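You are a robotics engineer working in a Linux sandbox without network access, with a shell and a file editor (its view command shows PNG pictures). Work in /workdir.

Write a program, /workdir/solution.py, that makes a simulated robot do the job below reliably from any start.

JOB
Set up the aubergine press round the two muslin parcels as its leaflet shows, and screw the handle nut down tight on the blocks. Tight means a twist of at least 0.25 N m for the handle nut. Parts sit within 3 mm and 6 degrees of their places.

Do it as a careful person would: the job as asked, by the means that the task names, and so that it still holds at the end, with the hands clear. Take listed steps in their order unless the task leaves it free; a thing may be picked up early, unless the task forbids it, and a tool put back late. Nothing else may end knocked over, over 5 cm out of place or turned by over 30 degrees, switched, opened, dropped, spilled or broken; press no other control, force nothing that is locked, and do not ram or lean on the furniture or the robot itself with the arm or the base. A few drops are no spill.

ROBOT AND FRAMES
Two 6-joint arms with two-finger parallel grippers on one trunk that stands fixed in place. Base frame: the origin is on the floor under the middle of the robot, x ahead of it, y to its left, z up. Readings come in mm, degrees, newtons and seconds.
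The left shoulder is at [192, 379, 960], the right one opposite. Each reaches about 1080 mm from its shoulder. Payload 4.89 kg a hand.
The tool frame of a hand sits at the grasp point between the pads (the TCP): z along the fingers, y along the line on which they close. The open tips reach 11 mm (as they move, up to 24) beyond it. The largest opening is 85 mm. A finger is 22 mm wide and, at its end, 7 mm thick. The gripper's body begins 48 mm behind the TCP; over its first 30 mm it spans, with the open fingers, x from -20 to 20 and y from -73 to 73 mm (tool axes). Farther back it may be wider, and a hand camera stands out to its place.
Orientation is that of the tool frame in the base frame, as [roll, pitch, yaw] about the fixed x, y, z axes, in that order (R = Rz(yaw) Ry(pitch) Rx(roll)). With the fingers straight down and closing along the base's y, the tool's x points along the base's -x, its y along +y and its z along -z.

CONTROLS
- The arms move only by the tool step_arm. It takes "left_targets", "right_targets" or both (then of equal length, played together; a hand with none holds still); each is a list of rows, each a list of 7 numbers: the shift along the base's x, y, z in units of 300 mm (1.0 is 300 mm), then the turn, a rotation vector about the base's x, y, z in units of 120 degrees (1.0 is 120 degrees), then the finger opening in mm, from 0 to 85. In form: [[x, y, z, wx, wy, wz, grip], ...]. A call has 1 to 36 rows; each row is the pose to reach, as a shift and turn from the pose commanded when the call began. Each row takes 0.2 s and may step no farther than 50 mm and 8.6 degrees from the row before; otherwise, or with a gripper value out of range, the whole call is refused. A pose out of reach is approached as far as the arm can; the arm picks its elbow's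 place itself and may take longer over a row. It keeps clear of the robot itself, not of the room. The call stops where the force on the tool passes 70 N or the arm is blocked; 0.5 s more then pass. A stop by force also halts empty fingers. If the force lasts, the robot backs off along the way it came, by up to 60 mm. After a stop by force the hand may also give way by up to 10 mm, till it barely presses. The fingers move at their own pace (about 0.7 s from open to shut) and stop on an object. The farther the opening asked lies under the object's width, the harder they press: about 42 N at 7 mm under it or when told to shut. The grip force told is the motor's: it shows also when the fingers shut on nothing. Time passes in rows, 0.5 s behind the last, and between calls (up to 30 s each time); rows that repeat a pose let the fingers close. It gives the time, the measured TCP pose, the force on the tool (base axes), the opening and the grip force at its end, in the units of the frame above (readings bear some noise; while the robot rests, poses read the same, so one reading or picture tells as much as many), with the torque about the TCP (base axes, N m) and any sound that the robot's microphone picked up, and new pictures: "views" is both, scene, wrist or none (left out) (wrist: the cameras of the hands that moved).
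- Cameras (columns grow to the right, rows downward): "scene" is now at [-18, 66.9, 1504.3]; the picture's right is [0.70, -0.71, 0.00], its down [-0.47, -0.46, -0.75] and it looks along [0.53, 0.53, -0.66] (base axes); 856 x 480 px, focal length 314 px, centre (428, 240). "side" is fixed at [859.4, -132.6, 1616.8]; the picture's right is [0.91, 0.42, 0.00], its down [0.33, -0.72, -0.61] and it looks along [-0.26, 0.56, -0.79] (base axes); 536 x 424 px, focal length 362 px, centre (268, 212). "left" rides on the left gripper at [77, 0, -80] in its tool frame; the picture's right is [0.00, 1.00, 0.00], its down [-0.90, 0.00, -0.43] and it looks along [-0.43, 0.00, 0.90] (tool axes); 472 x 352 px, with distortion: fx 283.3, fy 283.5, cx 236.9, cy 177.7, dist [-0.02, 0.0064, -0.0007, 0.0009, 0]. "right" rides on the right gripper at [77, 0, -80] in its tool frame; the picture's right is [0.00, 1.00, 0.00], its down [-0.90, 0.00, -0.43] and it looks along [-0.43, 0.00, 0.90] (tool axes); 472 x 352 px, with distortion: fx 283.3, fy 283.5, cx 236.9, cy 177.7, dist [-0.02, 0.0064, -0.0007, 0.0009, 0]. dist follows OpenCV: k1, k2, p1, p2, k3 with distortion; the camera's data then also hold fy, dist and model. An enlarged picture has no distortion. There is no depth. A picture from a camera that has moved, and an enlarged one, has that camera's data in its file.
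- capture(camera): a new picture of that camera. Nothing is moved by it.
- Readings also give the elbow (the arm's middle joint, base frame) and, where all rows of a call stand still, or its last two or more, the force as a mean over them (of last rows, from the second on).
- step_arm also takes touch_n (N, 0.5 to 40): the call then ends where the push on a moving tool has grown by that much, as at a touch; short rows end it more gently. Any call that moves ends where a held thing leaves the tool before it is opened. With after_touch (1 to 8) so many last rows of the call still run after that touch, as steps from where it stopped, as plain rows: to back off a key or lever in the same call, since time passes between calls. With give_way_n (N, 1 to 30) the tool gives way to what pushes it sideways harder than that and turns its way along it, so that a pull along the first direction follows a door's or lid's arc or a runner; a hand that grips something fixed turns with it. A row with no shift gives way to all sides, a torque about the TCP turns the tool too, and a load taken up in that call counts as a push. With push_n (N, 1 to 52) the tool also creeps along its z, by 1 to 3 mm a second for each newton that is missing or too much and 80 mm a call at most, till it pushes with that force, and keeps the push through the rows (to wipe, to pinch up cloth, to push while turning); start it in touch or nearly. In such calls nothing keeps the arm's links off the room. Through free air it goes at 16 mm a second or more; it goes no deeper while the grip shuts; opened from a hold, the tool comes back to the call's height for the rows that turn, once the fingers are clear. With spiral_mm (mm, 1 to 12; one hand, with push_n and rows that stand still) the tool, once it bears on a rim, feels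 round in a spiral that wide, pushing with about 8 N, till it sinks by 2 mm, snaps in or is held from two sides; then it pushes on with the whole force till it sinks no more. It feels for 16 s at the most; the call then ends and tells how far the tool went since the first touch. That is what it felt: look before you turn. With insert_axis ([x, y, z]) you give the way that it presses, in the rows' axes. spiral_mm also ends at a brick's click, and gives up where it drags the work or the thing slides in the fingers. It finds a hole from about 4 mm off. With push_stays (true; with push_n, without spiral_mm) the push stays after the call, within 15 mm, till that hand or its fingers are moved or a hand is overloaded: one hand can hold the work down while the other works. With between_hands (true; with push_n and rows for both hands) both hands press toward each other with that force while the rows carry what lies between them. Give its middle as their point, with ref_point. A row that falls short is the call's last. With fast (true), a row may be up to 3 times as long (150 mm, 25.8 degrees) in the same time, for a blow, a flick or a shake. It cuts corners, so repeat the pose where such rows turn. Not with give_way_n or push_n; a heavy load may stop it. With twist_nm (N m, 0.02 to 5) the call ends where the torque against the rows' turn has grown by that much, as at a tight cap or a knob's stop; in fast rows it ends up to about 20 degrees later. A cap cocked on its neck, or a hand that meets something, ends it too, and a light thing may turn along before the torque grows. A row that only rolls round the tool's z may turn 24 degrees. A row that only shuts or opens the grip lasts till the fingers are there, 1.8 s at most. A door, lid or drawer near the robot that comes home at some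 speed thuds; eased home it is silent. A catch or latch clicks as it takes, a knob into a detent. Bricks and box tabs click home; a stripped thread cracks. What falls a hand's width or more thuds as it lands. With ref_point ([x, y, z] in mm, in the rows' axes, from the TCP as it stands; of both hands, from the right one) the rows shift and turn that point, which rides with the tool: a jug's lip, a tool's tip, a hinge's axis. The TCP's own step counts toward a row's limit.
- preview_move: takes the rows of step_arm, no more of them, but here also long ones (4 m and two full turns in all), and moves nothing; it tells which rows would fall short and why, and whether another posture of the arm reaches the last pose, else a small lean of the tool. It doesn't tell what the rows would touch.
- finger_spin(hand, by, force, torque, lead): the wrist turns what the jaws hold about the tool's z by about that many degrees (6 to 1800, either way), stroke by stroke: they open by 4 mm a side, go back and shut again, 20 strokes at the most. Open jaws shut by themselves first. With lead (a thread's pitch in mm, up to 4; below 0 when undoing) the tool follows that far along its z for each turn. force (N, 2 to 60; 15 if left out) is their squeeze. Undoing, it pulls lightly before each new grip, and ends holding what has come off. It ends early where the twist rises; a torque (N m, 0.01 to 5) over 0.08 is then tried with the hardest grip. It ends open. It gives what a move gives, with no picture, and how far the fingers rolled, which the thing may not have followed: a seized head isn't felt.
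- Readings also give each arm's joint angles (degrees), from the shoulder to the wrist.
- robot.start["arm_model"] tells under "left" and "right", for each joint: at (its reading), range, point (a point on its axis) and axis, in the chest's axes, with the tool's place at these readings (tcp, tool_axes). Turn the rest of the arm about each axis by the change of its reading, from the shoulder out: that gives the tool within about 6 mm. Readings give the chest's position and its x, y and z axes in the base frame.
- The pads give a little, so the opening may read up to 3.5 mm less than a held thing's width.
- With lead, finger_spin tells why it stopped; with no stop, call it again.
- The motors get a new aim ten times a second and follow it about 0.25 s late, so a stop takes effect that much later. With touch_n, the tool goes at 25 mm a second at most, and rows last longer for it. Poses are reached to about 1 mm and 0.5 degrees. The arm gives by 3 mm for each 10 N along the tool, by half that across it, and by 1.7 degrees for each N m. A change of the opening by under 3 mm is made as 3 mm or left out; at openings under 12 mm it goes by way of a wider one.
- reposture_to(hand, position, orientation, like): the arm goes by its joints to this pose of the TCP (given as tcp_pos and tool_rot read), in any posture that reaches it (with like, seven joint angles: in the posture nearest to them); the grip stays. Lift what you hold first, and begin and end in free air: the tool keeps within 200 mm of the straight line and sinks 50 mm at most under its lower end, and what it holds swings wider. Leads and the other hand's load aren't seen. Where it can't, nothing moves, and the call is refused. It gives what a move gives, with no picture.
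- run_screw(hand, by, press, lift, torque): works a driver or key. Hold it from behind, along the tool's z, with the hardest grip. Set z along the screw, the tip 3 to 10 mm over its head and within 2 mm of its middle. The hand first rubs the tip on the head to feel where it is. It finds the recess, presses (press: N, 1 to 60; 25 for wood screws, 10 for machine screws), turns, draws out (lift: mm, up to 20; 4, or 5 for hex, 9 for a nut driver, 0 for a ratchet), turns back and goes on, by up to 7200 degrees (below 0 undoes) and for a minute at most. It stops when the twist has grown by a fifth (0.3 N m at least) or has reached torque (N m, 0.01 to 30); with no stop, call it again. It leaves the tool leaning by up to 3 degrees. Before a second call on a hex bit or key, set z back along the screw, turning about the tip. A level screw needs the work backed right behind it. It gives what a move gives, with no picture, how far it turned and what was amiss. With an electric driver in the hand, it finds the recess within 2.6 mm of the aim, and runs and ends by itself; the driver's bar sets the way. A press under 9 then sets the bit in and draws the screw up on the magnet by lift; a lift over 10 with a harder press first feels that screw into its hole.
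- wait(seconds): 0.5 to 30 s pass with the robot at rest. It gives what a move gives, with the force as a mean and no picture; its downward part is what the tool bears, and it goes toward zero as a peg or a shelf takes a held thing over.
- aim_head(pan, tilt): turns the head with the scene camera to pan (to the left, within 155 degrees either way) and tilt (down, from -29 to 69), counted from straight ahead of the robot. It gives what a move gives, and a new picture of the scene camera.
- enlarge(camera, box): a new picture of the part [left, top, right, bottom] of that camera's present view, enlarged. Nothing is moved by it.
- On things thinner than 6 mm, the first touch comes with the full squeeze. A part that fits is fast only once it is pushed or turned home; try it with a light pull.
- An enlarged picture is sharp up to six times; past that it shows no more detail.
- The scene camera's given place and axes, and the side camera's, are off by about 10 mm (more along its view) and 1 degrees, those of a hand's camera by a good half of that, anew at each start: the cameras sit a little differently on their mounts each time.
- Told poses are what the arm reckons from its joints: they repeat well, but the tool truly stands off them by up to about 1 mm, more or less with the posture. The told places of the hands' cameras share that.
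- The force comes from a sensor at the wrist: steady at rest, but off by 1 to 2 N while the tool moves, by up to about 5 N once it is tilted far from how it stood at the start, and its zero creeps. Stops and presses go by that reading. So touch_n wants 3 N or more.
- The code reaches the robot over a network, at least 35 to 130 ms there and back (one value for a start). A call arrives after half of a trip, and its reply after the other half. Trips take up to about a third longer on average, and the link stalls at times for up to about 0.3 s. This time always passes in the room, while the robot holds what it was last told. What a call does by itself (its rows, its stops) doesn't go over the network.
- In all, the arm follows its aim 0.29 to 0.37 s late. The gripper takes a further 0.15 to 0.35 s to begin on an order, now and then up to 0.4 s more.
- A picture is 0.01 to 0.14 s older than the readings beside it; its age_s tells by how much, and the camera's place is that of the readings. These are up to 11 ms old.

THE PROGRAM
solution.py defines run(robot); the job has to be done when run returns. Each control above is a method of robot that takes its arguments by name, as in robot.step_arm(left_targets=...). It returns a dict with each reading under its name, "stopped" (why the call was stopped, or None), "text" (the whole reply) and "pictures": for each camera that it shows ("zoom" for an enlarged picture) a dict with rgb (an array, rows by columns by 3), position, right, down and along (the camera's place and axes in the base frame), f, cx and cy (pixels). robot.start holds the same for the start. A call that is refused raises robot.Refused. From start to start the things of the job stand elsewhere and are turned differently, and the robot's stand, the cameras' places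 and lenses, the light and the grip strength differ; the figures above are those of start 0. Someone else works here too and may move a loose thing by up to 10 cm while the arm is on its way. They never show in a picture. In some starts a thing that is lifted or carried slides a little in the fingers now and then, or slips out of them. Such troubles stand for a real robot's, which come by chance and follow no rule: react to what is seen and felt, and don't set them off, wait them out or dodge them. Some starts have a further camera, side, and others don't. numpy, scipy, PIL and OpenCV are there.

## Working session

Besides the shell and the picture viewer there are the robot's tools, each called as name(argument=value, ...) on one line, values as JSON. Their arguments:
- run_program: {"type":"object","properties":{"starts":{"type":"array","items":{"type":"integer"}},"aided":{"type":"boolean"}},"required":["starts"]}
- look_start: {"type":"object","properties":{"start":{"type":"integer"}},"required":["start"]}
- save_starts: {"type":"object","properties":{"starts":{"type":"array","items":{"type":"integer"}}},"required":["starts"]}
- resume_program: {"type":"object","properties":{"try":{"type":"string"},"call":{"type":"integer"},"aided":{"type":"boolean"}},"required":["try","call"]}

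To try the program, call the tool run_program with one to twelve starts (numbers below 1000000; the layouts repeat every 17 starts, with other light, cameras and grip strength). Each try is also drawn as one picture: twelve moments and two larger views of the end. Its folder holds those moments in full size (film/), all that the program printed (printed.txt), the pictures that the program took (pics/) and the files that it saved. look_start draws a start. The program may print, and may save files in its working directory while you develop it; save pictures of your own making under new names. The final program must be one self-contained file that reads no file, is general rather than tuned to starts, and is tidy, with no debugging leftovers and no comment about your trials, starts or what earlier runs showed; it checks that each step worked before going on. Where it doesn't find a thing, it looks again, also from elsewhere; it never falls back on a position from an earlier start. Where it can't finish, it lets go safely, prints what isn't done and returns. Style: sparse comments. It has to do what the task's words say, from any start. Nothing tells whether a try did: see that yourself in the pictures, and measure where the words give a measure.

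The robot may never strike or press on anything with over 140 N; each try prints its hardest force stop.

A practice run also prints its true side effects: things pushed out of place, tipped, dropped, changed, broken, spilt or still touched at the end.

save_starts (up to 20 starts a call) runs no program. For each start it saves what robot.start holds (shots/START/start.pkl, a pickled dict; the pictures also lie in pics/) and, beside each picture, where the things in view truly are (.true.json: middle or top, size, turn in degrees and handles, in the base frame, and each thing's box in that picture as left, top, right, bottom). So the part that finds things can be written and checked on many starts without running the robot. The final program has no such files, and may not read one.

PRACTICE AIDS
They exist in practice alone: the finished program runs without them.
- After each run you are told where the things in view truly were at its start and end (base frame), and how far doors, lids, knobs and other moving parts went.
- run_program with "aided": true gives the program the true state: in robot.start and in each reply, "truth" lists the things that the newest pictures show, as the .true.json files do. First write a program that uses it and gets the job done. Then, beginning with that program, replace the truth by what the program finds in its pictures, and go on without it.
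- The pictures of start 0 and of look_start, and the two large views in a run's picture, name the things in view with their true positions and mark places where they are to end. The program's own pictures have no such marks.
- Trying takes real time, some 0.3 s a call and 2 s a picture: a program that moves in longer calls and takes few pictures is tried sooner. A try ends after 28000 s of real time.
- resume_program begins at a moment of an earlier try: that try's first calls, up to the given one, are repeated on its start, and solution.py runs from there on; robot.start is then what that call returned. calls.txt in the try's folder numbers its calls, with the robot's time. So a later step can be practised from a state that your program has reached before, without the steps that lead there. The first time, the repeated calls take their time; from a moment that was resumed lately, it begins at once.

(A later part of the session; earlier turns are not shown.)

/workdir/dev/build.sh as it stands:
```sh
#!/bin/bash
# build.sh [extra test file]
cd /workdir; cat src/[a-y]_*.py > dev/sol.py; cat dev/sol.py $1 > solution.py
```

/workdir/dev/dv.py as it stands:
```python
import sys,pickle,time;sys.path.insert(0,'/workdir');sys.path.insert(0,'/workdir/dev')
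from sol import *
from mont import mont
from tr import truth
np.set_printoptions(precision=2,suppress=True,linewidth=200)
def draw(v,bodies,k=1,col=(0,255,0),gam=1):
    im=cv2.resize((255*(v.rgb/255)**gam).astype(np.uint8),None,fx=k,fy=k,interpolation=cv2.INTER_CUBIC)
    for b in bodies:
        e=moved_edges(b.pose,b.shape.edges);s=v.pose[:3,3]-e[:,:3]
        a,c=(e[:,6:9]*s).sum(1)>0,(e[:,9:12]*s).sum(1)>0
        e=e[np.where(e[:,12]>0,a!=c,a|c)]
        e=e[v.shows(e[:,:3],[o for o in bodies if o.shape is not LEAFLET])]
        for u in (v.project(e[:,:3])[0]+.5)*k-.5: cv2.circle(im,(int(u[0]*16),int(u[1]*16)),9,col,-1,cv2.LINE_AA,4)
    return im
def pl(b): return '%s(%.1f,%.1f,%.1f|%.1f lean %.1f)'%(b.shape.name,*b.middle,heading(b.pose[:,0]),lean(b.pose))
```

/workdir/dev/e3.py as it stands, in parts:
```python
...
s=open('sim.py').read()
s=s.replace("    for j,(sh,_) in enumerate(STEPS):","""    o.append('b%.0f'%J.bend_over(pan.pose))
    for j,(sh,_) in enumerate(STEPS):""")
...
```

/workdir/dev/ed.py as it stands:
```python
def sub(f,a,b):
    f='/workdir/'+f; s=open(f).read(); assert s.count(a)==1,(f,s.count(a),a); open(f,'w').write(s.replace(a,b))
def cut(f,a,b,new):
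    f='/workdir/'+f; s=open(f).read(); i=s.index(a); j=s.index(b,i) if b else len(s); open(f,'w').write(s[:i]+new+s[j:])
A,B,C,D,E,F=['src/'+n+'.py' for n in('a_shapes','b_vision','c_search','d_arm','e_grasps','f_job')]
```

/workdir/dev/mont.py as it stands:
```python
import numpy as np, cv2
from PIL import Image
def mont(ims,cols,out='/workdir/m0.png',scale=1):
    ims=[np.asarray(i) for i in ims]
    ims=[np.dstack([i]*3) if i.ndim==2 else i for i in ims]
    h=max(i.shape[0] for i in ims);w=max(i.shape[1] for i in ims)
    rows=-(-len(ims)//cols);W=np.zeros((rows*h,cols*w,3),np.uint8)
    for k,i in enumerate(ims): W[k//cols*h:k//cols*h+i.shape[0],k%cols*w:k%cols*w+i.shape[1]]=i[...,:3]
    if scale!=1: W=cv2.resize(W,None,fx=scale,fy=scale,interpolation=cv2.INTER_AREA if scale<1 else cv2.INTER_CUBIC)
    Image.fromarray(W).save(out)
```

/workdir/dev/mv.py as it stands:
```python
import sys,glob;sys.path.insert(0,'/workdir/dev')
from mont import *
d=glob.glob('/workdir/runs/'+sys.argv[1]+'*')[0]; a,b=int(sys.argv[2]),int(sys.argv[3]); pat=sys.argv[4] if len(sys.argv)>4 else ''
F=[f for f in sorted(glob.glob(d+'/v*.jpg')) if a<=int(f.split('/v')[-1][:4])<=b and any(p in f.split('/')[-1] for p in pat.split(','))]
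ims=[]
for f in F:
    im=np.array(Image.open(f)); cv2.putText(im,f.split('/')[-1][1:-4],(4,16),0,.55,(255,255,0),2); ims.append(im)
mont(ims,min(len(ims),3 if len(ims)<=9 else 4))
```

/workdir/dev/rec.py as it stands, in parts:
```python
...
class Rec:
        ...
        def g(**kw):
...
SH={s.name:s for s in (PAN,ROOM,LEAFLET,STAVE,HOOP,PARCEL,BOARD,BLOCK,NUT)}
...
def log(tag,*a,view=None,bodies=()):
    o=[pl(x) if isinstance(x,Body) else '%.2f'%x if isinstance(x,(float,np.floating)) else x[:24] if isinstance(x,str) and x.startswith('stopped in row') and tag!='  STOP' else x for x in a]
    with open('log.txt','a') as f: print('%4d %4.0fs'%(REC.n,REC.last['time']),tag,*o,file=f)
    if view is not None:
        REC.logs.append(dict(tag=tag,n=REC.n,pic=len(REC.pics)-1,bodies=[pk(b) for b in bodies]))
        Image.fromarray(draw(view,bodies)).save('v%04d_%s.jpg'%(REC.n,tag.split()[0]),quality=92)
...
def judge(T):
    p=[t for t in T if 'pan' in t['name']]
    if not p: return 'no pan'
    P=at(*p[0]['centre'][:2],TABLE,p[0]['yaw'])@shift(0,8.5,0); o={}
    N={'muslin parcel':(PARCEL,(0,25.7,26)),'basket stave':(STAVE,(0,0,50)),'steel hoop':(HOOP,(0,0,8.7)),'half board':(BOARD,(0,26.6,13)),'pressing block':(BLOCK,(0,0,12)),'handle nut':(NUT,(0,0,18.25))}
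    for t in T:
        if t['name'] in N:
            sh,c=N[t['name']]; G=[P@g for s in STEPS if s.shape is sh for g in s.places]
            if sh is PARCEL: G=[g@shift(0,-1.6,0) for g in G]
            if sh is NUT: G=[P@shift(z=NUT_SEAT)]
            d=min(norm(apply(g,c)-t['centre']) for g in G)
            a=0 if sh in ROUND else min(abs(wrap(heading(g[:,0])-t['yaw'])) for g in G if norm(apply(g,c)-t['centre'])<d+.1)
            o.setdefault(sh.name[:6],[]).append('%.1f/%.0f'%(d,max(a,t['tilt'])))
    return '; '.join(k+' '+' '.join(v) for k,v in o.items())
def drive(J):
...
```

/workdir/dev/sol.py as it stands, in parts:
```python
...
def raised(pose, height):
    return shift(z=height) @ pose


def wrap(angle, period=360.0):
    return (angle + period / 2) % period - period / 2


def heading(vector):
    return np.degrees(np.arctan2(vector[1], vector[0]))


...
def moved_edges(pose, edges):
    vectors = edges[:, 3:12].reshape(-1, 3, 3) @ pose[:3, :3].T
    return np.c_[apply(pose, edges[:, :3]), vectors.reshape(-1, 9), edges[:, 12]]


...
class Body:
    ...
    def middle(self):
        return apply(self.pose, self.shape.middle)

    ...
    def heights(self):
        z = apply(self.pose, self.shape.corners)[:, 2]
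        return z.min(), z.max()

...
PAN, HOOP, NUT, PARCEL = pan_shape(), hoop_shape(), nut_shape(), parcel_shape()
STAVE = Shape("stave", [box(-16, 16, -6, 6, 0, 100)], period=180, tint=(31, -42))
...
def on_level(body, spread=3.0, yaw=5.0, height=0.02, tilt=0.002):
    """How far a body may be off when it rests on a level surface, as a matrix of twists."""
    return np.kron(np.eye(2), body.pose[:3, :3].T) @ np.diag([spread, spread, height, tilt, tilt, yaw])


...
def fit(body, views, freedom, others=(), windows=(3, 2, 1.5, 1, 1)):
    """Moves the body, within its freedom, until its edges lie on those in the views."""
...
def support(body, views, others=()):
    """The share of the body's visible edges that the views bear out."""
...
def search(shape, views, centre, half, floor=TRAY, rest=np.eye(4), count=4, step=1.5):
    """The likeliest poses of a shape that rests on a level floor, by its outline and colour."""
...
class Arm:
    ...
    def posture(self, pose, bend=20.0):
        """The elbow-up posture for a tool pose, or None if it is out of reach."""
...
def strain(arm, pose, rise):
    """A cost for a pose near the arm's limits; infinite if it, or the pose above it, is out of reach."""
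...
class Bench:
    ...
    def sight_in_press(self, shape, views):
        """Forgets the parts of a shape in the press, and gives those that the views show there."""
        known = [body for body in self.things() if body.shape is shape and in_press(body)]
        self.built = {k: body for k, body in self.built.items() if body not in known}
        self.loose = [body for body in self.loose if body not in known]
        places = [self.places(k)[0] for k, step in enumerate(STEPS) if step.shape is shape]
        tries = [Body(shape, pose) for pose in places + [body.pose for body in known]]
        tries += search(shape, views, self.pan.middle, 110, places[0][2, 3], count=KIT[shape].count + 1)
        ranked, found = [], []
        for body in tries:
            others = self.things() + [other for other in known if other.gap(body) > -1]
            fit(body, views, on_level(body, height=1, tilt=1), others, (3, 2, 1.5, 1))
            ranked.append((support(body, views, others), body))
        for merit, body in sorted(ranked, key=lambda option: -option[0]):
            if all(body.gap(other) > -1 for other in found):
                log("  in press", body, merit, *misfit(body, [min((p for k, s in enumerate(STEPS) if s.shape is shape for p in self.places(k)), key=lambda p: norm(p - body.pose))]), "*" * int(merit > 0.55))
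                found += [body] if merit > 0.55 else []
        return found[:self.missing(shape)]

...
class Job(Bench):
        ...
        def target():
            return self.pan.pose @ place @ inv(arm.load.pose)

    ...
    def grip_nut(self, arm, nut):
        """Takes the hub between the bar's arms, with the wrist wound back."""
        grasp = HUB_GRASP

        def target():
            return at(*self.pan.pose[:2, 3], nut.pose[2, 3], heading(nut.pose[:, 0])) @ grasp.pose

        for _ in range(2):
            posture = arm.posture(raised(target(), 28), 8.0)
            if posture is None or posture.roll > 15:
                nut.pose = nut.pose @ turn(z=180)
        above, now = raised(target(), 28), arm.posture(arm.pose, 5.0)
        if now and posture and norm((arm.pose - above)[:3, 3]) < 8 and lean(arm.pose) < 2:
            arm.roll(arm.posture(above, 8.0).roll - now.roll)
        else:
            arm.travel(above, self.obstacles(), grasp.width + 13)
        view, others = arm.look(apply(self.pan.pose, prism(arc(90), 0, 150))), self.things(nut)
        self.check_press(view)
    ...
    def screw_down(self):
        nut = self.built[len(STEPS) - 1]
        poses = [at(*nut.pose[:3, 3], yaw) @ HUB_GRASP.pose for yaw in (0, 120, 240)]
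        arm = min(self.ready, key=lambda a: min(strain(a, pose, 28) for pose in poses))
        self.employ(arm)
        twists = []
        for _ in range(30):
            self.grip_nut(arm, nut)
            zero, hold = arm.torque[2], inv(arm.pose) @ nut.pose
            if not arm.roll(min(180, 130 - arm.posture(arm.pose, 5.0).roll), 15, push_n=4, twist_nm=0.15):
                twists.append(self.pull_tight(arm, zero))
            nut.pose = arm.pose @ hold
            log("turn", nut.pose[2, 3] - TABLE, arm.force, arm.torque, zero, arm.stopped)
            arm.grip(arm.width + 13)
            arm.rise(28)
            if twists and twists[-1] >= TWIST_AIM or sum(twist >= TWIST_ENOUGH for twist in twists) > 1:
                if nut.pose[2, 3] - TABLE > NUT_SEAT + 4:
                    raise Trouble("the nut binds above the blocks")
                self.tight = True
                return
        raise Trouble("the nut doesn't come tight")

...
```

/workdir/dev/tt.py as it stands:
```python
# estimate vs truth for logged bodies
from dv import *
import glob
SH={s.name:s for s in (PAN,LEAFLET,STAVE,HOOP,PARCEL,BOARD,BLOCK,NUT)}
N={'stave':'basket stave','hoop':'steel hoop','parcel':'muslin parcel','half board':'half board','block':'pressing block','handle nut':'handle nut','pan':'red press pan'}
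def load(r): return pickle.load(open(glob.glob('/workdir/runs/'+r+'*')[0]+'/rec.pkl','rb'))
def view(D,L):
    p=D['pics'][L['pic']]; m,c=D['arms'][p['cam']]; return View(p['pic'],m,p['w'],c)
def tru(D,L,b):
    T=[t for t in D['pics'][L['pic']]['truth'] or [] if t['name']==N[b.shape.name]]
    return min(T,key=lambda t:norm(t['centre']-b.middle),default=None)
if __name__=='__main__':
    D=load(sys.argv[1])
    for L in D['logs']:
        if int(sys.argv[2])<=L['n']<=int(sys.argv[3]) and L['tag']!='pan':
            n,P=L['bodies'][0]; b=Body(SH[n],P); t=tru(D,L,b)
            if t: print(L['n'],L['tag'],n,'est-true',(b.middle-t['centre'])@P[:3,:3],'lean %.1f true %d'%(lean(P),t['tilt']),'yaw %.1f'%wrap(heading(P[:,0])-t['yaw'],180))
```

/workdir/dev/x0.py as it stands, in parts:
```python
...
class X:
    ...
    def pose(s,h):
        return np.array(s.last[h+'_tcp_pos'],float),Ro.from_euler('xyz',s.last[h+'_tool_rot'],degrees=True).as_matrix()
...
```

run_program(starts=[4,15], aided=true)

```text
start 4: the program ran to its end; ended at 879 s after 452 calls; force stops 0; side effects: none; picture: runs/018_start4/film.png
truly, at the start (base frame, mm): red press pan middle [828.0, 48.0, 813.0], turned -83.0 degrees; basket stave middle [890.0, 306.0, 795.0], turned 104.0 degrees; basket stave middle [890.0, 348.0, 795.0], turned -165.0 degrees; basket stave middle [850.0, 270.0, 795.0], turned -90.0 degrees; basket stave middle [799.0, 200.0, 795.0], turned -4.0 degrees; basket stave middle [901.0, 403.0, 795.0], turned 92.0 degrees; basket stave middle [948.0, 393.0, 795.0], turned 101.0 degrees; basket stave middle [682.0, 188.0, 795.0], turned 7.0 degrees; basket stave middle [890.0, 232.0, 795.0], turned 163.0 degrees; steel hoop middle [737.0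, 300.0, 754.0], turned -90.0 degrees; muslin parcel middle [912.0, -168.0, 771.0], turned 83.0 degrees; half board middle [842.0, -191.0, 758.0], turned -91.0 degrees; pressing block middle [742.0, -155.0, 757.0], turned -91.0 degrees; muslin parcel middle [930.0, -305.0, 771.0], turned -79.0 degrees; half board middle [839.0, -307.0, 758.0], turned -91.0 degrees; pressing block middle [750.0, -198.0, 757.0], turned 104.0 degrees
truly, at the end (base frame, mm): red press pan middle [801.0, 4.0, 813.0], turned -80.0 degrees; basket stave middle [841.0, 50.0, 802.0], turned -35.0 degrees; basket stave middle [766.0, 36.0, 802.0], turned -125.0 degrees; basket stave middle [757.0, -4.0, 802.0], turned -80.0 degrees; basket stave middle [800.0, 59.0, 802.0], turned 10.0 degrees; basket stave middle [820.0, -48.0, 802.0], turned -170.0 degrees; basket stave middle [863.0, 15.0, 802.0], turned 100.0 degrees; basket stave middle [854.0, -26.0, 802.0], turned 55.0 degrees; basket stave middle [779.0, -39.0, 802.0], turned 145.0 degrees; steel hoop middle [809.0, 5.0, 845.0], turned -125.0 degrees; muslin parcel middle [784.0, 1.0, 792.0], turned 100.0 degrees; half board middle [836.0, 10.0, 831.0], turned -80.0 degrees; pressing block middle [812.0, -12.0, 852.0], turned 101.0 degrees; muslin parcel middle [836.0, 10.0, 792.0], turned -79.0 degrees; half board middle [784.0, 0.0, 831.0], turned 100.0 degrees; pressing block middle [806.0, 23.0, 852.0], turned 100.0 degrees
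stave 0.7/0 1.3/0 1.2/0 0.5/0 1.3/0 0.5/0 0.6/0 0.9/0; hoop 0.6/0; parcel 0.5/0 1.4/1; half b 0.7/0 1.3/0; block 0.7/1 0.6/0
tight 16 t=879 []

start 15: the program ran to its end; ended at 942 s after 476 calls; force stops 0; side effects: none; picture: runs/018_start15/film.png
truly, at the start (base frame, mm): red press pan middle [859.0, -28.0, 813.0], turned -179.0 degrees; basket stave middle [841.0, 323.0, 795.0], turned -88.0 degrees; basket stave middle [885.0, 263.0, 795.0], turned -88.0 degrees; basket stave middle [944.0, 192.0, 795.0], turned -76.0 degrees; basket stave middle [877.0, 157.0, 795.0], turned 114.0 degrees; basket stave middle [879.0, 208.0, 795.0], turned -83.0 degrees; basket stave middle [987.0, 271.0, 790.0], turned -90.0 degrees; basket stave middle [915.0, 205.0, 795.0], turned -88.0 degrees; basket stave middle [766.0, 127.0, 795.0], turned -64.0 degrees; steel hoop middle [728.0, 254.0, 754.0], turned 106.0 degrees; muslin parcel middle [882.0, -242.0, 771.0], turned -89.0 degrees; half board middle [813.0, -242.0, 758.0], turned -89.0 degrees; pressing block middle [711.0, -209.0, 757.0], turned -89.0 degrees; muslin parcel middle [883.0, -358.0, 771.0], turned -89.0 degrees; half board middle [814.0, -358.0, 758.0], turned -89.0 degrees; pressing block middle [712.0, -261.0, 757.0], turned -89.0 degrees
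truly, at the end (base frame, mm): red press pan middle [834.0, -35.0, 813.0], turned 163.0 degrees; basket stave middle [815.0, -95.0, 802.0], turned 163.0 degrees; basket stave middle [780.0, -28.0, 802.0], turned -107.0 degrees; basket stave middle [847.0, 8.0, 802.0], turned -17.0 degrees; basket stave middle [783.0, -68.0, 802.0], turned 118.0 degrees; basket stave middle [879.0, -18.0, 802.0], turned -62.0 degrees; basket stave middle [883.0, -59.0, 802.0], turned -107.0 degrees; basket stave middle [805.0, 4.0, 802.0], turned -152.0 degrees; basket stave middle [856.0, -91.0, 802.0], turned -153.0 degrees; steel hoop middle [831.0, -44.0, 845.0], turned -91.0 degrees; muslin parcel middle [838.0, -19.0, 792.0], turned -17.0 degrees; half board middle [823.0, -69.0, 831.0], turned 163.0 degrees; pressing block middle [813.0, -39.0, 852.0], turned -17.0 degrees; muslin parcel middle [823.0, -69.0, 792.0], turned 165.0 degrees; half board middle [838.0, -18.0, 831.0], turned -17.0 degrees; pressing block middle [846.0, -49.0, 852.0], turned 163.0 degrees
stave 0.8/0 1.0/0 1.0/0 1.0/0 0.7/0 0.6/0 1.4/0 1.1/1; hoop 1.0/0; parcel 1.2/0 1.7/2; half b 1.0/0 1.4/0; block 2.0/0 2.5/0
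NOT DONE the right arm has no room at its goal 16 t=942 ["the pan isn't where it was", "the right arm didn't arrive (stopped in row ", "the right arm didn't arrive (stopped in row ", 'the right arm has no room at its goal', 'the right arm has no room at its goal', 'the right arm has no room at its goal', 'the right arm has no room at its goal', 'the right arm has no room at its goal', 'the right arm has no room at its goal', 'the right arm has no room at its goal', 'the right arm has no room at its goal', 'the right arm has no room at its goal']
```

```bash
cd /workdir; grep -n -E "TROUBLE|STOP|fetch| cal |find_pan" runs/018_start15/log.txt | cut -c1-200 | head -20; grep -B12 -A12 -m1 "didn't arrive" runs/018_start15/log.txt | cut -c1-200; grep -E "fetch| cal " runs/018_start4/log.txt | cut -c1-150; cd dev; python ch.py 018_start15 | grep -E "PAN|~"; python ch.py 018_start4 | grep -E "PAN|~|parcel"
```

```text
2:  13   31s cal left [ 0.92  3.47 -3.49 -0.04  0.04  0.1 ] pan(858.3,-27.9,812.5|-178.6 lean 0.0)
3:  28   72s cal right [ 1.83  3.19  2.25  0.27 -1.24  0.03] pan(857.8,-28.6,812.5|-178.5 lean 0.0)
23:  47  131s fetch [-39.98   2.34] 11.70 [-0.4 -2.3 -1.6] None
25:  50  138s fetched [-15.26   1.94  -6.66  -0.54  -1.21   0.73] [  4.8  -5.9 -12.8] stopped in row 9 (left h
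27:  53  142s TROUBLE the pan isn't where it was
29:  65  164s find_pan pan(831.7,-36.6,812.5|163.1 lean 0.0) 0.87
301: 301  639s   STOP stopped in row 20 (right hand): the held thing left the tool; the commanded pose is now the measured one
302: 301  639s TROUBLE the right arm didn't arrive (stopped in row 20 (right hand): the held thing left the tool; the commanded pose is now the measured one)
304: 311  655s find_pan pan(831.8,-36.7,812.5|163.0 lean 0.0) 0.78
334: 346  720s   STOP stopped in row 9 (right hand): the held thing left the tool; the commanded pose is now the measured one
336: 346  720s TROUBLE the right arm didn't arrive (stopped in row 9 (right hand): the held thing left the tool; the commanded pose is now the measured one)
338: 356  736s find_pan pan(831.7,-35.9,812.5|162.7 lean 0.0) 0.72
422: 437  887s TROUBLE the right arm has no room at its goal
424: 441  893s TROUBLE the right arm has no room at its goal
426: 445  899s TROUBLE the right arm has no room at its goal
428: 449  905s TROUBLE the right arm has no room at its goal
430: 453  911s TROUBLE the right arm has no room at its goal
432: 457  916s TROUBLE the right arm has no room at its goal
434: 461  921s TROUBLE the right arm has no room at its goal
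436: 465  926s TROUBLE the right arm has no room at its goal
 293  622s   in press half board(837.8,-18.3,828.9|-17.0 lean 0.6) 0.34 [ 0.48  0.3  -1.63] 0.61 
 293  622s   in press half board(821.8,-70.5,830.7|163.4 lean 0.1) 0.28 [-0.07 -1.04  0.18] 0.35 
 293  622s   in press hoop(829.1,-44.7,845.0|-0.0 lean 0.3) 0.97 [-0.48 -0.64 -0.99] 0.30 *
 293  622s review 11 5
 293  622s === ck 11
 293  622s plan 11 half board(810.4,-242.3,758.0|-89.2 lean 0.0) right 0.00 12.40 28.40 0.70 direct
 295  627s look half board(811.7,-242.4,758.0|-89.2 lean 0.0) [ 1.34 -0.1   0.  ] 0.87
 296  631s down [-0.46  0.52  0.73 -0.    0.1   0.06] [0.2 0.1 0.1] None
 297  631s look half board(811.7,-242.5,758.0|-89.3 lean 0.0) [-0.07 -0.1   0.  ] 0.85
 298  633s grip 12.90 29.40 [ 0.1 -0.2 -0.1]
 300  634s hold [-0.07  0.09  0.02  0.06 -0.01  0.04] 0.82 12.90
 301  639s   STOP stopped in row 20 (right hand): the held thing left the tool; the commanded pose is now the measured one
 301  639s TROUBLE the right arm didn't arrive (stopped in row 20 (right hand): the held thing left the tool; the commanded pose is now the measured one)
 305  645s === ck 11
 311  655s find_pan pan(831.8,-36.7,812.5|163.0 lean 0.0) 0.78
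 317  667s pan [-0.19 -0.54  0.09] 0.72
 317  667s   in press half board(823.1,-72.1,831.4|164.0 lean 0.3) 0.88 [ 1.19 -2.53  0.86] 0.91 *
 317  667s   in press half board(837.7,-18.5,829.6|-16.9 lean 0.2) 0.35 [ 0.33  0.12 -0.86] 0.23 
 317  667s review 11 5
 317  667s === ck 11
 317  667s plan 11 half board(823.1,-72.1,831.4|164.0 lean 0.3) right 0.00 12.40 28.40 1.10 direct
 320  676s look half board(824.0,-71.3,831.4|163.5 lean 0.3) [0.83 0.75 0.  ] 0.89
 321  679s down [-0.1   0.14  1.18  0.02  0.04 -0.25] [ 0.  -0.2  0.1] None
 322  679s look half board(823.9,-71.6,831.4|163.9 lean 0.3) [-0.05 -0.27  0.  ] 0.78
 323  681s grip 12.90 29.00 [ 0.2 -0.1  0. ]
  13   31s cal left [-1.71  1.47 -7.74  0.33  0.56  0.17] pan(801.9,4.3,812.5|-79.7 lean 0.0)
  27   67s cal right [ -0.71  -0.05 -14.57   0.11  -0.05  -0.03] pan(801.3,3.4,812.5|-79.7 lean 0.0)
53 PAN [834.0, -35.0, 813.0] 163.0
150 ~stave 38.2,37.7,62 y-45 t0
286 ~hoop 0.2,1.0,105 y106 t0
329 ~board 0.3,28.2,91 y0 t0
53 +parcel -0.0,26.0,52 y0 t0
75 +parcel 0.0,-25.8,52 y-180 t0
240 ~hoop 0.4,-0.4,106 y-45 t0
```

```bash
cd /workdir; for r in 018_start4 018_start15; do python - <<E
import re
cur=[]
for l in open('runs/$r/log.txt'):
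    if 'in press' in l:
        m=re.search(r'in press (.*?)\(.*?\) ([\d.]+) \[(.*?)\] ([\d.]+)',l); o=[float(x) for x in m[3].split()]
        cur.append('%s %s(%.1f,%.1f,%s)'%(m[1][:2],m[2][1:],(o[0]**2+o[1]**2)**.5,o[2],m[4][:-1]))
    if ' review ' in l: print(l.split()[0],l.split()[3:5],*[c for c in cur if float(c.split()[1][:3])>.3 or c.split()[1][:3]=='.00']); cur=[]
E
done
```

```text
63 ['1', '15'] pa .73(0.8,-0.1,0.5)
86 ['2', '14'] st .43(0.7,0.1,0.8) st .42(0.6,-0.1,0.8) st .35(0.6,-0.0,0.5) st .32(0.7,-0.0,1.5) st .31(0.9,-0.1,0.3) pa .78(0.6,-0.0,0.5) pa .74(0.4,0.1,1.1)
106 ['3', '13'] st .81(0.3,-0.1,1.3) st .41(0.4,0.1,2.1) st .40(0.7,0.0,0.2) st .38(0.7,0.0,0.9) st .32(0.4,0.0,0.6)
157 ['6', '10'] st .92(0.4,-0.3,0.6) st .84(0.6,-0.2,0.3) st .84(1.0,-0.3,1.0) st .82(0.6,-0.1,0.1) st .45(11.8,-0.1,0.6) st .39(0.6,-0.1,1.5) st .37(0.6,-0.2,0.8) st .37(0.5,-0.1,1.9)
205 ['9', '7'] st .91(0.8,0.1,0.7) st .88(0.8,0.3,0.3) st .87(0.6,0.2,1.0) st .86(0.8,-0.1,0.5) st .85(0.4,0.5,0.5) st .82(0.5,0.4,1.2) st .80(0.8,0.1,0.3) st .41(0.5,-0.1,3.2) st .31(77.1,0.1,33.5)
225 ['10', '6'] ho .32(16.1,-0.6,0.3) st .90(0.5,-0.0,1.1) st .89(0.5,-0.2,0.7) st .89(0.2,-0.2,0.4) st .89(0.5,-0.3,0.5) st .88(0.7,-0.1,0.2) st .87(0.3,-0.4,0.4) st .87(0.9,-0.3,0.6) st .86(0.7,-0.3,0.2) st .49(14.3,0.1,87.5)
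246 ['11', '5'] ha .39(0.9,-0.5,0.8) ha .32(0.9,-0.5,0.4) ho .99(1.4,-0.7,0.4)
268 ['12', '4'] ha .91(0.6,1.0,1.2) ha .33(1.1,-0.1,0.8)
292 ['13', '3'] bl .47(32.2,0.3,88.6) bl .37(124.6,-0.1,4.1) bl .36(0.8,0.1,0.1) bl .35(116.2,-0.0,4.3) bl .33(0.3,-0.1,0.6) ha .90(0.2,0.4,1.2) ha .87(0.3,0.6,0.4)
314 ['14', '2'] bl .81(0.8,0.8,0.1) bl .48(29.4,0.1,86.6) bl .42(110.4,-0.3,12.1) bl .36(0.1,-0.2,0.1)
337 ['15', '1'] ha .32(0.2,-0.6,0.3) bl .86(0.7,0.0,0.4) bl .79(0.4,0.0,0.8) bl .39(125.3,0.1,78.9)
71 ['0', '16'] pa .35(1.0,-0.2,1.4)
92 ['1', '15'] pa .71(1.0,-0.2,0.6)
113 ['2', '14'] st .50(1.1,0.0,0.7) st .43(1.3,0.2,1.3) st .35(0.6,0.0,1.4) st .34(1.0,-0.0,0.6) st .33(1.4,0.0,0.4) st .32(1.2,-0.1,0.5) pa .74(1.0,-0.1,0.7) pa .70(1.3,-0.9,0.5)
135 ['3', '13'] st .87(0.6,0.5,0.1) st .48(1.1,0.0,0.3) st .39(1.0,0.2,0.5) st .36(0.2,0.1,0.8)
185 ['6', '10'] st .88(0.6,0.5,0.3) st .84(0.3,-0.6,0.4) st .84(0.6,0.2,0.8) st .78(1.5,0.4,1.1) st .36(1.4,0.1,0.7) st .33(1.0,-0.1,0.5) st .32(0.7,-0.1,1.0)
249 ['9', '7'] st .90(1.4,0.6,1.0) st .89(0.3,-0.1,0.6) st .88(0.6,0.7,0.4) st .88(0.6,0.5,0.4) st .86(0.5,0.6,0.9) st .83(0.6,0.6,0.3) st .82(0.7,-0.4,0.1) st .58(12.1,-0.1,0.2)
271 ['10', '6'] ho .34(1.7,-0.1,0.3) st .85(0.6,0.4,0.6) st .83(0.9,0.7,1.3) st .83(0.2,0.0,0.7) st .82(1.3,0.7,0.9) st .81(1.2,0.3,0.3) st .81(0.6,0.2,0.4) st .76(0.9,-0.6,0.3) st .74(0.6,0.5,0.5)
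293 ['11', '5'] ha .34(0.6,-1.6,0.6) ho .97(0.8,-1.0,0.3)
317 ['11', '5'] ha .88(2.8,0.9,0.9) ha .35(0.4,-0.9,0.2)
338 ['12', '4'] ha .87(0.9,1.0,0.7) ha .35(0.4,-1.1,0.5)
362 ['12', '3'] ha .82(0.9,0.8,0.7) ha .35(0.4,-0.9,0.2)
382 ['13', '3'] bl .55(31.6,0.1,89.9) bl .42(22.5,0.1,89.8) bl .41(21.4,-0.3,78.4) ha .84(0.8,1.4,0.7) ha .82(0.6,0.2,0.8)
403 ['14', '2'] bl .81(1.8,0.6,0.4) bl .52(17.9,0.7,0.3) bl .46(27.6,0.1,89.8) bl .31(1.2,0.2,0.3)
423 ['15', '1'] ha .32(1.0,0.5,0.3) bl .85(1.4,0.3,0.2) bl .81(1.3,0.8,0.8) bl .40(16.6,0.2,3.5)
```

```bash
cd /workdir; sed -n '19,32p;404,425p' runs/018_start15/log.txt | cut -c1-200; cd dev; python - <<'E'
from tt import *
D=load('018_start15')
for n,k,kw,o in D['calls']:
    if 44<=n<=53 and 'left_tool_rot' in o: print(n,k,{a:b for a,b in kw.items() if 'targets' not in a},len(kw.get('left_targets',[])),o['left_tool_rot'],o['left_tcp_pos'],o['left_torque'],o['left_force'],o['left_gripper_width'],(o['stopped'] or '')[:70])
E
python mv.py 018_start15 43 54 pan
```

```text
  42  105s found block(709.3,-261.6,757.0|90.9 lean 0.0) 1.72
  42  105s found handle nut(686.4,-364.3,763.3|73.6 lean 0.0) 1.54
  42  105s === ck 0
  45  126s pan [ 0.17 -1.86 -0.2 ] 0.91
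  47  131s fetch [-39.98   2.34] 11.70 [-0.4 -2.3 -1.6] None
  48  133s lift 11.70 [ -0.7  -1.  -19.9] None
  50  138s fetched [-15.26   1.94  -6.66  -0.54  -1.21   0.73] [  4.8  -5.9 -12.8] stopped in row 9 (left h
  53  142s pan [-0.21  0.2   0.  ] 0.25
  53  142s TROUBLE the pan isn't where it was
  58  149s === ck 0
  65  164s find_pan pan(831.7,-36.6,812.5|163.1 lean 0.0) 0.87
  71  177s pan [-0.44 -0.27  0.03] 0.74
  71  177s   in press parcel(821.0,-70.3,791.3|161.6 lean 0.1) 0.35 [-1.03 -0.08 -0.18] 1.49 
  71  177s   in press parcel(837.3,-18.1,791.4|-16.7 lean 0.0) 0.21 [-0.39  0.46 -0.01] 0.16 
 423  861s   in press block(811.6,-39.6,852.3|162.8 lean 0.8) 0.81 [-1.12 -0.63  0.8 ] 0.89 *
 423  861s   in press block(828.3,-44.6,851.7|166.7 lean 0.2) 0.40 [15.59 -5.58  0.18] 3.52 
 423  861s review 15 1
 423  861s === ck 15
 423  861s plan 15 handle nut(686.4,-364.3,763.3|73.6 lean 0.0) right 0.00 29.50 45.50 1.14 direct
 425  866s look handle nut(687.3,-363.9,763.3|73.5 lean 0.0) [0.94 0.35 0.  ] 0.78
 426  870s down [-0.15  0.75  0.54  0.2   0.1   0.04] [-0.2 -0.7  0. ] None
 427  870s look handle nut(687.4,-364.4,763.3|74.6 lean 0.0) [ 0.1  -0.54  0.  ] 0.66
 428  872s grip 30.00 35.10 [-0.2 -0.5  0. ]
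 430  874s hold [-0.02 -0.42  0.   -0.   -0.    0.03] 0.71 30.00
 432  879s hold [ 0.    0.1   0.01  0.01 -0.    0.1 ] 0.69 30.00
 432  879s pan [-1.13  0.05 -0.04] 0.84
 433  883s set [-0.69  0.32  1.46 -0.09 -0.09  0.08] [-0.5  0.7 -2.7] [-0.09 -0.12  0.05] stopped in row 15 (right
 434  883s pan [0.19 0.13 0.  ] 0.83
 434  883s seat [ 0.44  0.55 -0.  ] 0.15 height -0.95 0.75
 437  887s pan [-0.08 -0.24 -0.  ] 0.85
 437  887s placed 15 [-0.05 -0.17  0.01] 0.20 0.76
 437  887s === ck 16
 437  887s TROUBLE the right arm has no room at its goal
 441  893s === ck 16
 441  893s TROUBLE the right arm has no room at its goal
 445  899s === ck 16
44 step_arm {} 18 [-179.7, 44.7, 121.6] [853.4, -29.4, 933.6] [-0.11, 0.02, 0.08] [0.7, -0.9, -1.8] 39.6 
46 step_arm {'touch_n': 6.0} 14 [179.8, 45.1, 121.2] [853.5, -26.5, 883.9] [-0.11, -0.01, 0.09] [0.5, -1.1, -1.8] 39.6 
47 step_arm {} 3 [179.8, 45.1, 121.2] [853.3, -26.7, 884.0] [-0.11, 0.1, 0.03] [-0.4, -2.3, -1.6] 11.7 
48 step_arm {} 5 [-179.8, 44.6, 121.0] [854.0, -27.5, 893.7] [0.09, 0.13, 0.03] [-0.7, -1.0, -19.9] 11.7 
49 step_arm {'touch_n': 15} 10 [179.3, 45.5, 120.8] [816.0, -25.3, 901.9] [0.02, -0.15, -0.06] [6.0, -5.7, -13.5] 11.1 
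50 step_arm {'touch_n': 8} 16 [178.7, 46.2, 120.2] [818.2, -28.6, 899.8] [-0.01, -0.04, 0.02] [4.8, -5.9, -12.8] 11.1 stopped in row 9 (left hand): the force on the tool changed by as much
51 step_arm {} 3 [178.4, 46.2, 119.9] [817.7, -28.6, 900.4] [-0.08, 0.0, 0.08] [0.8, -1.0, -1.7] 39.9 
52 step_arm {} 4 [179.0, 45.9, 120.3] [815.7, -26.6, 951.7] [-0.06, -0.03, 0.1] [0.6, -1.3, -1.7] 39.9 
```

View /workdir/m0.png

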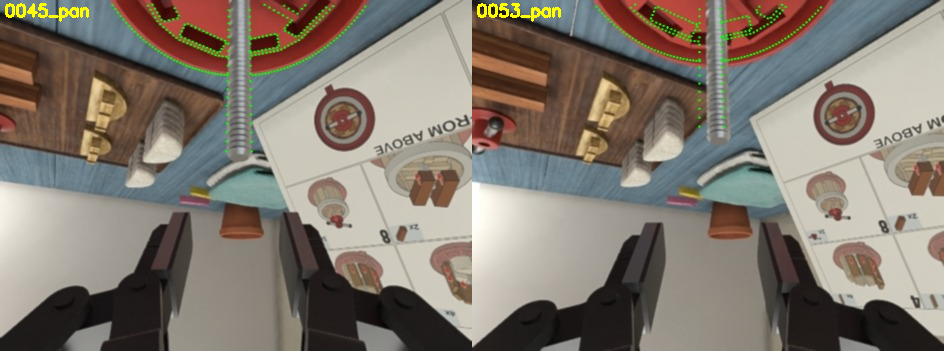

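```bash
cd /workdir/dev; python ch.py 018_start15 | grep -E "board|block"; awk '$1>=362 && $1<=420' ../runs/018_start15/log.txt | grep -v "in press" | cut -c1-130; python tt.py 018_start15 362 420 | grep -v look
```

```text
307 +board -1.9,28.6,91 y1 t0
329 ~board 0.3,28.2,91 y0 t0
373 +board 0.2,-26.2,91 y-180 t0
394 +block -15.6,1.4,112 y0 t0
414 +block 18.9,1.5,112 y-180 t0
 362  748s pan [-0.47  0.03  0.43] 0.75
 362  748s review 12 3
 362  748s found half board(820.8,-246.5,758.0|-66.2 lean 0.0) 1.98
 362  748s === ck 12
 362  748s plan 12 half board(820.8,-246.5,758.0|-66.2 lean 0.0) right 7.00 12.40 28.40 2.55 direct
 364  758s look half board(821.3,-246.4,758.0|-66.2 lean 0.0) [0.46 0.09 0.  ] 0.91
 365  762s down [ 0.18 -0.75  0.91  0.13 -0.1   0.24] [-0.8  0.4  0.5] None
 366  762s look half board(821.7,-245.8,758.0|-66.6 lean 0.0) [0.46 0.62 0.  ] 0.88
 367  764s grip 12.90 29.90 [-0.7  0.4  0.3]
 369  765s hold [ 0.64  0.03  0.01  0.02 -0.    0.02] 0.85 12.90
 371  769s hold [ 0.27 -0.09 -0.   -0.04 -0.03  0.14] 0.86 12.90
 371  769s pan [-0.69  0.3  -0.03] 0.91
 372  774s set [-0.46  0.06 -0.56  0.21  0.02 -0.2 ] [-1.1  0.7  5.8] [-0.14 -0.02  0.  ] None
 373  774s pan [ 0.14  0.75 -0.16] 0.83
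 373  774s seat [0.14 1.3  0.  ] 0.39 height 0.21 0.79
 376  778s pan [-0.01 -0.02 -0.01] 0.80
 376  778s   other 11 [0.06 0.07 0.74] 0.50 0.88
 376  778s placed 12 [0.19 0.5  0.18] 0.57 0.89
 382  790s pan [ 0.65 -0.91  0.08] 0.72
 382  790s review 13 3
 382  790s === ck 13
 382  790s plan 13 block(709.3,-261.6,757.0|90.9 lean 0.0) right 10.00 72 85 2.07 direct
 385  799s look block(710.4,-261.6,757.0|90.5 lean 0.0) [ 1.11 -0.01 -0.  ] 1.00
 386  802s down [ 0.23 -0.1  -0.16 -0.16  0.   -0.34] [-0.5  1.3 -0.4] None
 387  802s look block(710.4,-260.7,757.0|90.4 lean 0.0) [-0.01  0.96  0.  ] 1.00
 388  804s grip 72.00 28.00 [-0.6  1.4 -0.3]
 390  806s hold [-0.01 -0.41 -0.03  0.01 -0.01 -0.04] 0.98 72.00
 392  812s hold [-0.06 -0.02 -0.06 -0.01 -0.01  0.03] 0.92 72.00
 392  812s pan [ 0.25 -0.03 -0.22] 0.97
 393  815s set [-0.25 -0.2  -0.53  0.05 -0.12 -0.31] [-1.  -0.2  5.2] [-0.08 -0.03  0.02] None
 394  815s pan [-0.27 -0.33  0.06] 0.95
 394  815s seat [ 0.   -0.15  0.  ] 0.29 height 0.03 0.89
 397  819s pan [ 0.21  0.18 -0.09] 0.92
 397  819s placed 13 [-0.84  0.05 -0.01] 0.47 0.94
 403  829s pan [-0.19  0.23  0.21] 0.79
 403  829s review 14 2
 403  829s === ck 14
 403  829s plan 14 block(709.4,-211.0,757.0|90.7 lean 0.0) right 0.00 72 85 1.42 direct
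 405  832s look block(710.0,-209.9,757.0|90.8 lean 0.0) [ 0.62  1.17 -0.  ] 0.99
 406  836s down [ 0.06 -0.15  1.11 -0.4   0.1  -0.18] [0.2 0.  0.1] None
 407  836s look block(710.2,-209.8,757.0|90.4 lean 0.0) [ 0.14  0.06 -0.  ] 0.96
 408  838s grip 72.00 28.70 [0.3 0.2 0.1]
 410  840s hold [-0.01  0.16 -0.01  0.01  0.05  0.03] 0.93 72.00
 412  844s hold [-0.    0.06  0.02 -0.    0.03 -0.03] 0.87 72.00
 412  844s pan [-0.37 -0.2   0.03] 0.83
 413  847s set [ 0.36 -0.42 -0.28  0.01 -0.09  0.31] [-0.7 -0.2  5.5] [-0.04  0.09  0.03] None
 414  847s pan [ 0.14 -0.17 -0.04] 0.83
 414  847s seat [-0.14 -0.44  0.  ] 0.17 height -0.06 0.92
 417  852s pan [-0.04  0.23 -0.06] 0.80
 417  852s   other 13 [-0.83  0.02  0.  ] 0.39 0.84
 417  852s placed 14 [-0.67 -0.61  0.  ] 0.22 0.76
362 review half board est-true [0.94 1.55 0.3 ] lean 0.7 true 0 yaw -0.2
362 found half board est-true [-0.41 -2.19  0.  ] lean 0.0 true 0 yaw -0.2
369 hold half board est-true [-0.3  -1.19 -0.1 ] lean 0.1 true 0 yaw -0.6
371 hold half board est-true [-0.63 -0.21 -0.05] lean 0.5 true 0 yaw 0.3
373 seat half board est-true [-1.05 -0.68 -0.49] lean 0.1 true 0 yaw 0.3
376 placed half board est-true [-0.76 -1.41 -0.3 ] lean 0.3 true 0 yaw 0.4
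382 review half board est-true [1.3  1.58 0.85] lean 0.7 true 0 yaw -0.2
390 hold block est-true [1.07 1.25 0.19] lean 0.1 true 0 yaw -0.6
392 hold block est-true [-0.26 -0.64 -0.43] lean 0.1 true 0 yaw 0.1
394 seat block est-true [ 0.21  0.15 -0.49] lean 0.2 true 0 yaw 0.1
397 placed block est-true [-0.64 -0.1  -0.5 ] lean 0.1 true 0 yaw 0.2
403 review block est-true [1.36 0.64 0.09] lean 0.2 true 0 yaw 0.4
410 hold block est-true [-0.87  1.   -0.03] lean 0.1 true 0 yaw -0.5
412 hold block est-true [ 0.27  0.11 -0.42] lean 0.0 true 0 yaw -0.2
414 seat block est-true [ 0.35  0.08 -0.49] lean 0.0 true 0 yaw -0.2
417 placed block est-true [ 0.53  0.6  -0.49] lean 0.1 true 0 yaw -0.3
```

```bash
cd /workdir/dev; ./build.sh dev/rec.py; cat > ta.py <<'E'
from tt import *
import copy
for r in sys.argv[1:]:
    D=load(r)
    T=[p['truth'] for p in D['pics'] if p['truth']][-1]
    ax=np.mean([t['centre'][:2] for t in T if 'stave' in t['name']],0)
    out={}
    for i,L in enumerate(D['logs']):
        if L['tag']!='pan': continue
        bs=[Body(SH[n],P) for n,P in L['bodies']]
        if len(bs)<9 or len(bs)>16: continue
        v=view(D,L); res=[]
        for mode in (0,1,2):
            sh=copy.copy(PAN)
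            if mode: sh.edges=np.vstack([PAN.edges]+[moved_edges(inv(bs[0].pose)@b.pose,b.shape.edges) for b in bs[1:] if b.shape in ((STAVE,HOOP) if mode==1 else (STAVE,)) and norm(b.middle[:2]-ax)<60 and b.heights[1]<857])
            pan=Body(sh,bs[0].pose.copy()); 
            for it in range(2):
                oth=[Body(b.shape,pan.pose@inv(bs[0].pose)@b.pose) if b.heights[1]<865 else b for b in bs[1:]]
                fit(pan,[v],on_level(pan,2,1),oth,(2,1.5,1,.8))
            res+=[*(pan.pose[:2,3]-ax),support(pan,[v],oth)]
        out.setdefault('late' if len(bs)>12 else 'mid',[]).append(res)
    e=[ (lambda b,t: b.middle[:2]-t['centre'][:2] if t else None)(*(lambda b:(b,tru(D,L,b)))(Body(SH[L['bodies'][0][0]],L['bodies'][0][1]))) for L in D['logs'] if L['tag'] in('seat','placed') and L['bodies'][0][0] in('block','half board')]
    print(r,'parts est-true',np.mean([x for x in e if x is not None],0))
    for k,o in out.items(): print('  ',k,len(o),np.mean(o,0),'sd',np.std(o,0)[[0,1,3,4,6,7]],'min',np.min(o,0)[2::3])
E
python ta.py 016_start3 017_start5 017_start7 018_start4 018_start15
```

```text
016_start3 parts est-true [ 0.7  -0.53]
   mid 16 [ 1.   -0.34  0.86  1.02 -0.41  0.78  1.03 -0.41  0.78] sd [0.2  0.28 0.32 0.3  0.31 0.3 ] min [0.8  0.68 0.68]
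   late 12 [ 0.76 -0.52  0.86  0.76 -0.39  0.84  0.54 -0.34  0.77] sd [0.3  0.22 0.38 0.14 0.49 0.22] min [0.77 0.75 0.63]
017_start5 parts est-true [ 0.3  -0.17]
   mid 12 [-0.    0.22  0.86 -0.    0.22  0.83  0.02  0.21  0.84] sd [0.22 0.43 0.27 0.51 0.27 0.5 ] min [0.75 0.77 0.77]
   late 12 [-0.25  0.13  0.83 -0.15  0.03  0.83 -0.35  0.09  0.78] sd [0.17 0.52 0.41 0.65 0.3  0.53] min [0.74 0.75 0.74]
017_start7 parts est-true [-0.38 -0.56]
   mid 12 [-1.37 -0.73  0.87 -1.34 -0.75  0.78 -1.35 -0.73  0.77] sd [0.34 0.28 0.45 0.22 0.45 0.21] min [0.8  0.71 0.71]
   late 12 [-0.83 -0.19  0.86 -0.76 -0.33  0.82 -0.74 -0.3   0.74] sd [0.21 0.16 0.43 0.36 0.36 0.21] min [0.76 0.74 0.67]
018_start4 parts est-true [-0.25 -0.38]
   mid 15 [0.34 0.7  0.77 0.34 0.7  0.82 0.39 0.71 0.83] sd [0.25 0.25 0.41 0.22 0.41 0.23] min [0.5  0.63 0.63]
   late 16 [-0.25 -0.2   0.74  0.01 -0.2   0.77 -0.2  -0.09  0.73] sd [0.66 0.72 0.63 1.17 0.64 1.03] min [0.31 0.61 0.61]
018_start15 parts est-true [-0.57 -0.07]
   mid 16 [-0.86  0.01  0.82 -0.96 -0.13  0.81 -0.86 -0.06  0.8 ] sd [0.38 0.32 0.68 0.65 0.55 0.55] min [0.57 0.5  0.5 ]
   late 17 [-1.18 -0.66  0.79 -1.15 -0.65  0.76 -1.2  -0.68  0.74] sd [0.3  0.47 0.56 0.49 0.38 0.52] min [0.53 0.68 0.57]
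```

```bash
cd /workdir/dev; python - <<'E'
from ed import *
sub(F,'''"*" * int(merit > 0.55))
                found += [body] if merit > 0.55 else []''','''"*" * int(merit > 0.63))
                found += [body] if merit > 0.63 else []''')
sub(F,'''            posture = arm.posture(raised(target(), 28), 8.0)
            if posture is None or posture.roll > 15:''','''            posture = arm.posture(raised(target(), 28), 8.0)
            if posture is None or abs(posture.roll + 75) > 92:''')
sub(F,'''key=lambda a: min(strain(a, pose, 28) for pose in poses))
''','''key=lambda a: min(strain(a, pose, 28) for pose in poses) + self.shunned[a, NUT])
        self.shunned[arm, NUT] += 1
''')
sub('dev/rec.py',"""; o={}
""","""; o={}
    S=[t['centre'][:2] for t in T if 'stave' in t['name'] and norm(t['centre'][:2]-P[:2,3])<58]
    if len(S)==8: P[:2,3]=np.mean(S,0)
""")
sub('dev/rec.py',"""min(abs(wrap(heading(g[:,0])-t['yaw'])) for""","""min(abs(wrap(heading(g[:,0])-t['yaw'],sh.period)) for""")
sub('dev/rec.py',"""max(a,t['tilt'])""","""max(a,min(t['tilt'],180-t['tilt']))""")
sub('dev/rec.py',"""    return '; '.join(k+' '+' '.join(v) for k,v in o.items())""","""    return '; '.join('%s x%d %.1f/%d'%(k,len(v),max(float(x.split('/')[0]) for x in v),max(int(x.split('/')[1]) for x in v)) for k,v in o.items())""")
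E
./build.sh dev/rec.py
```

```text
(no output)
```

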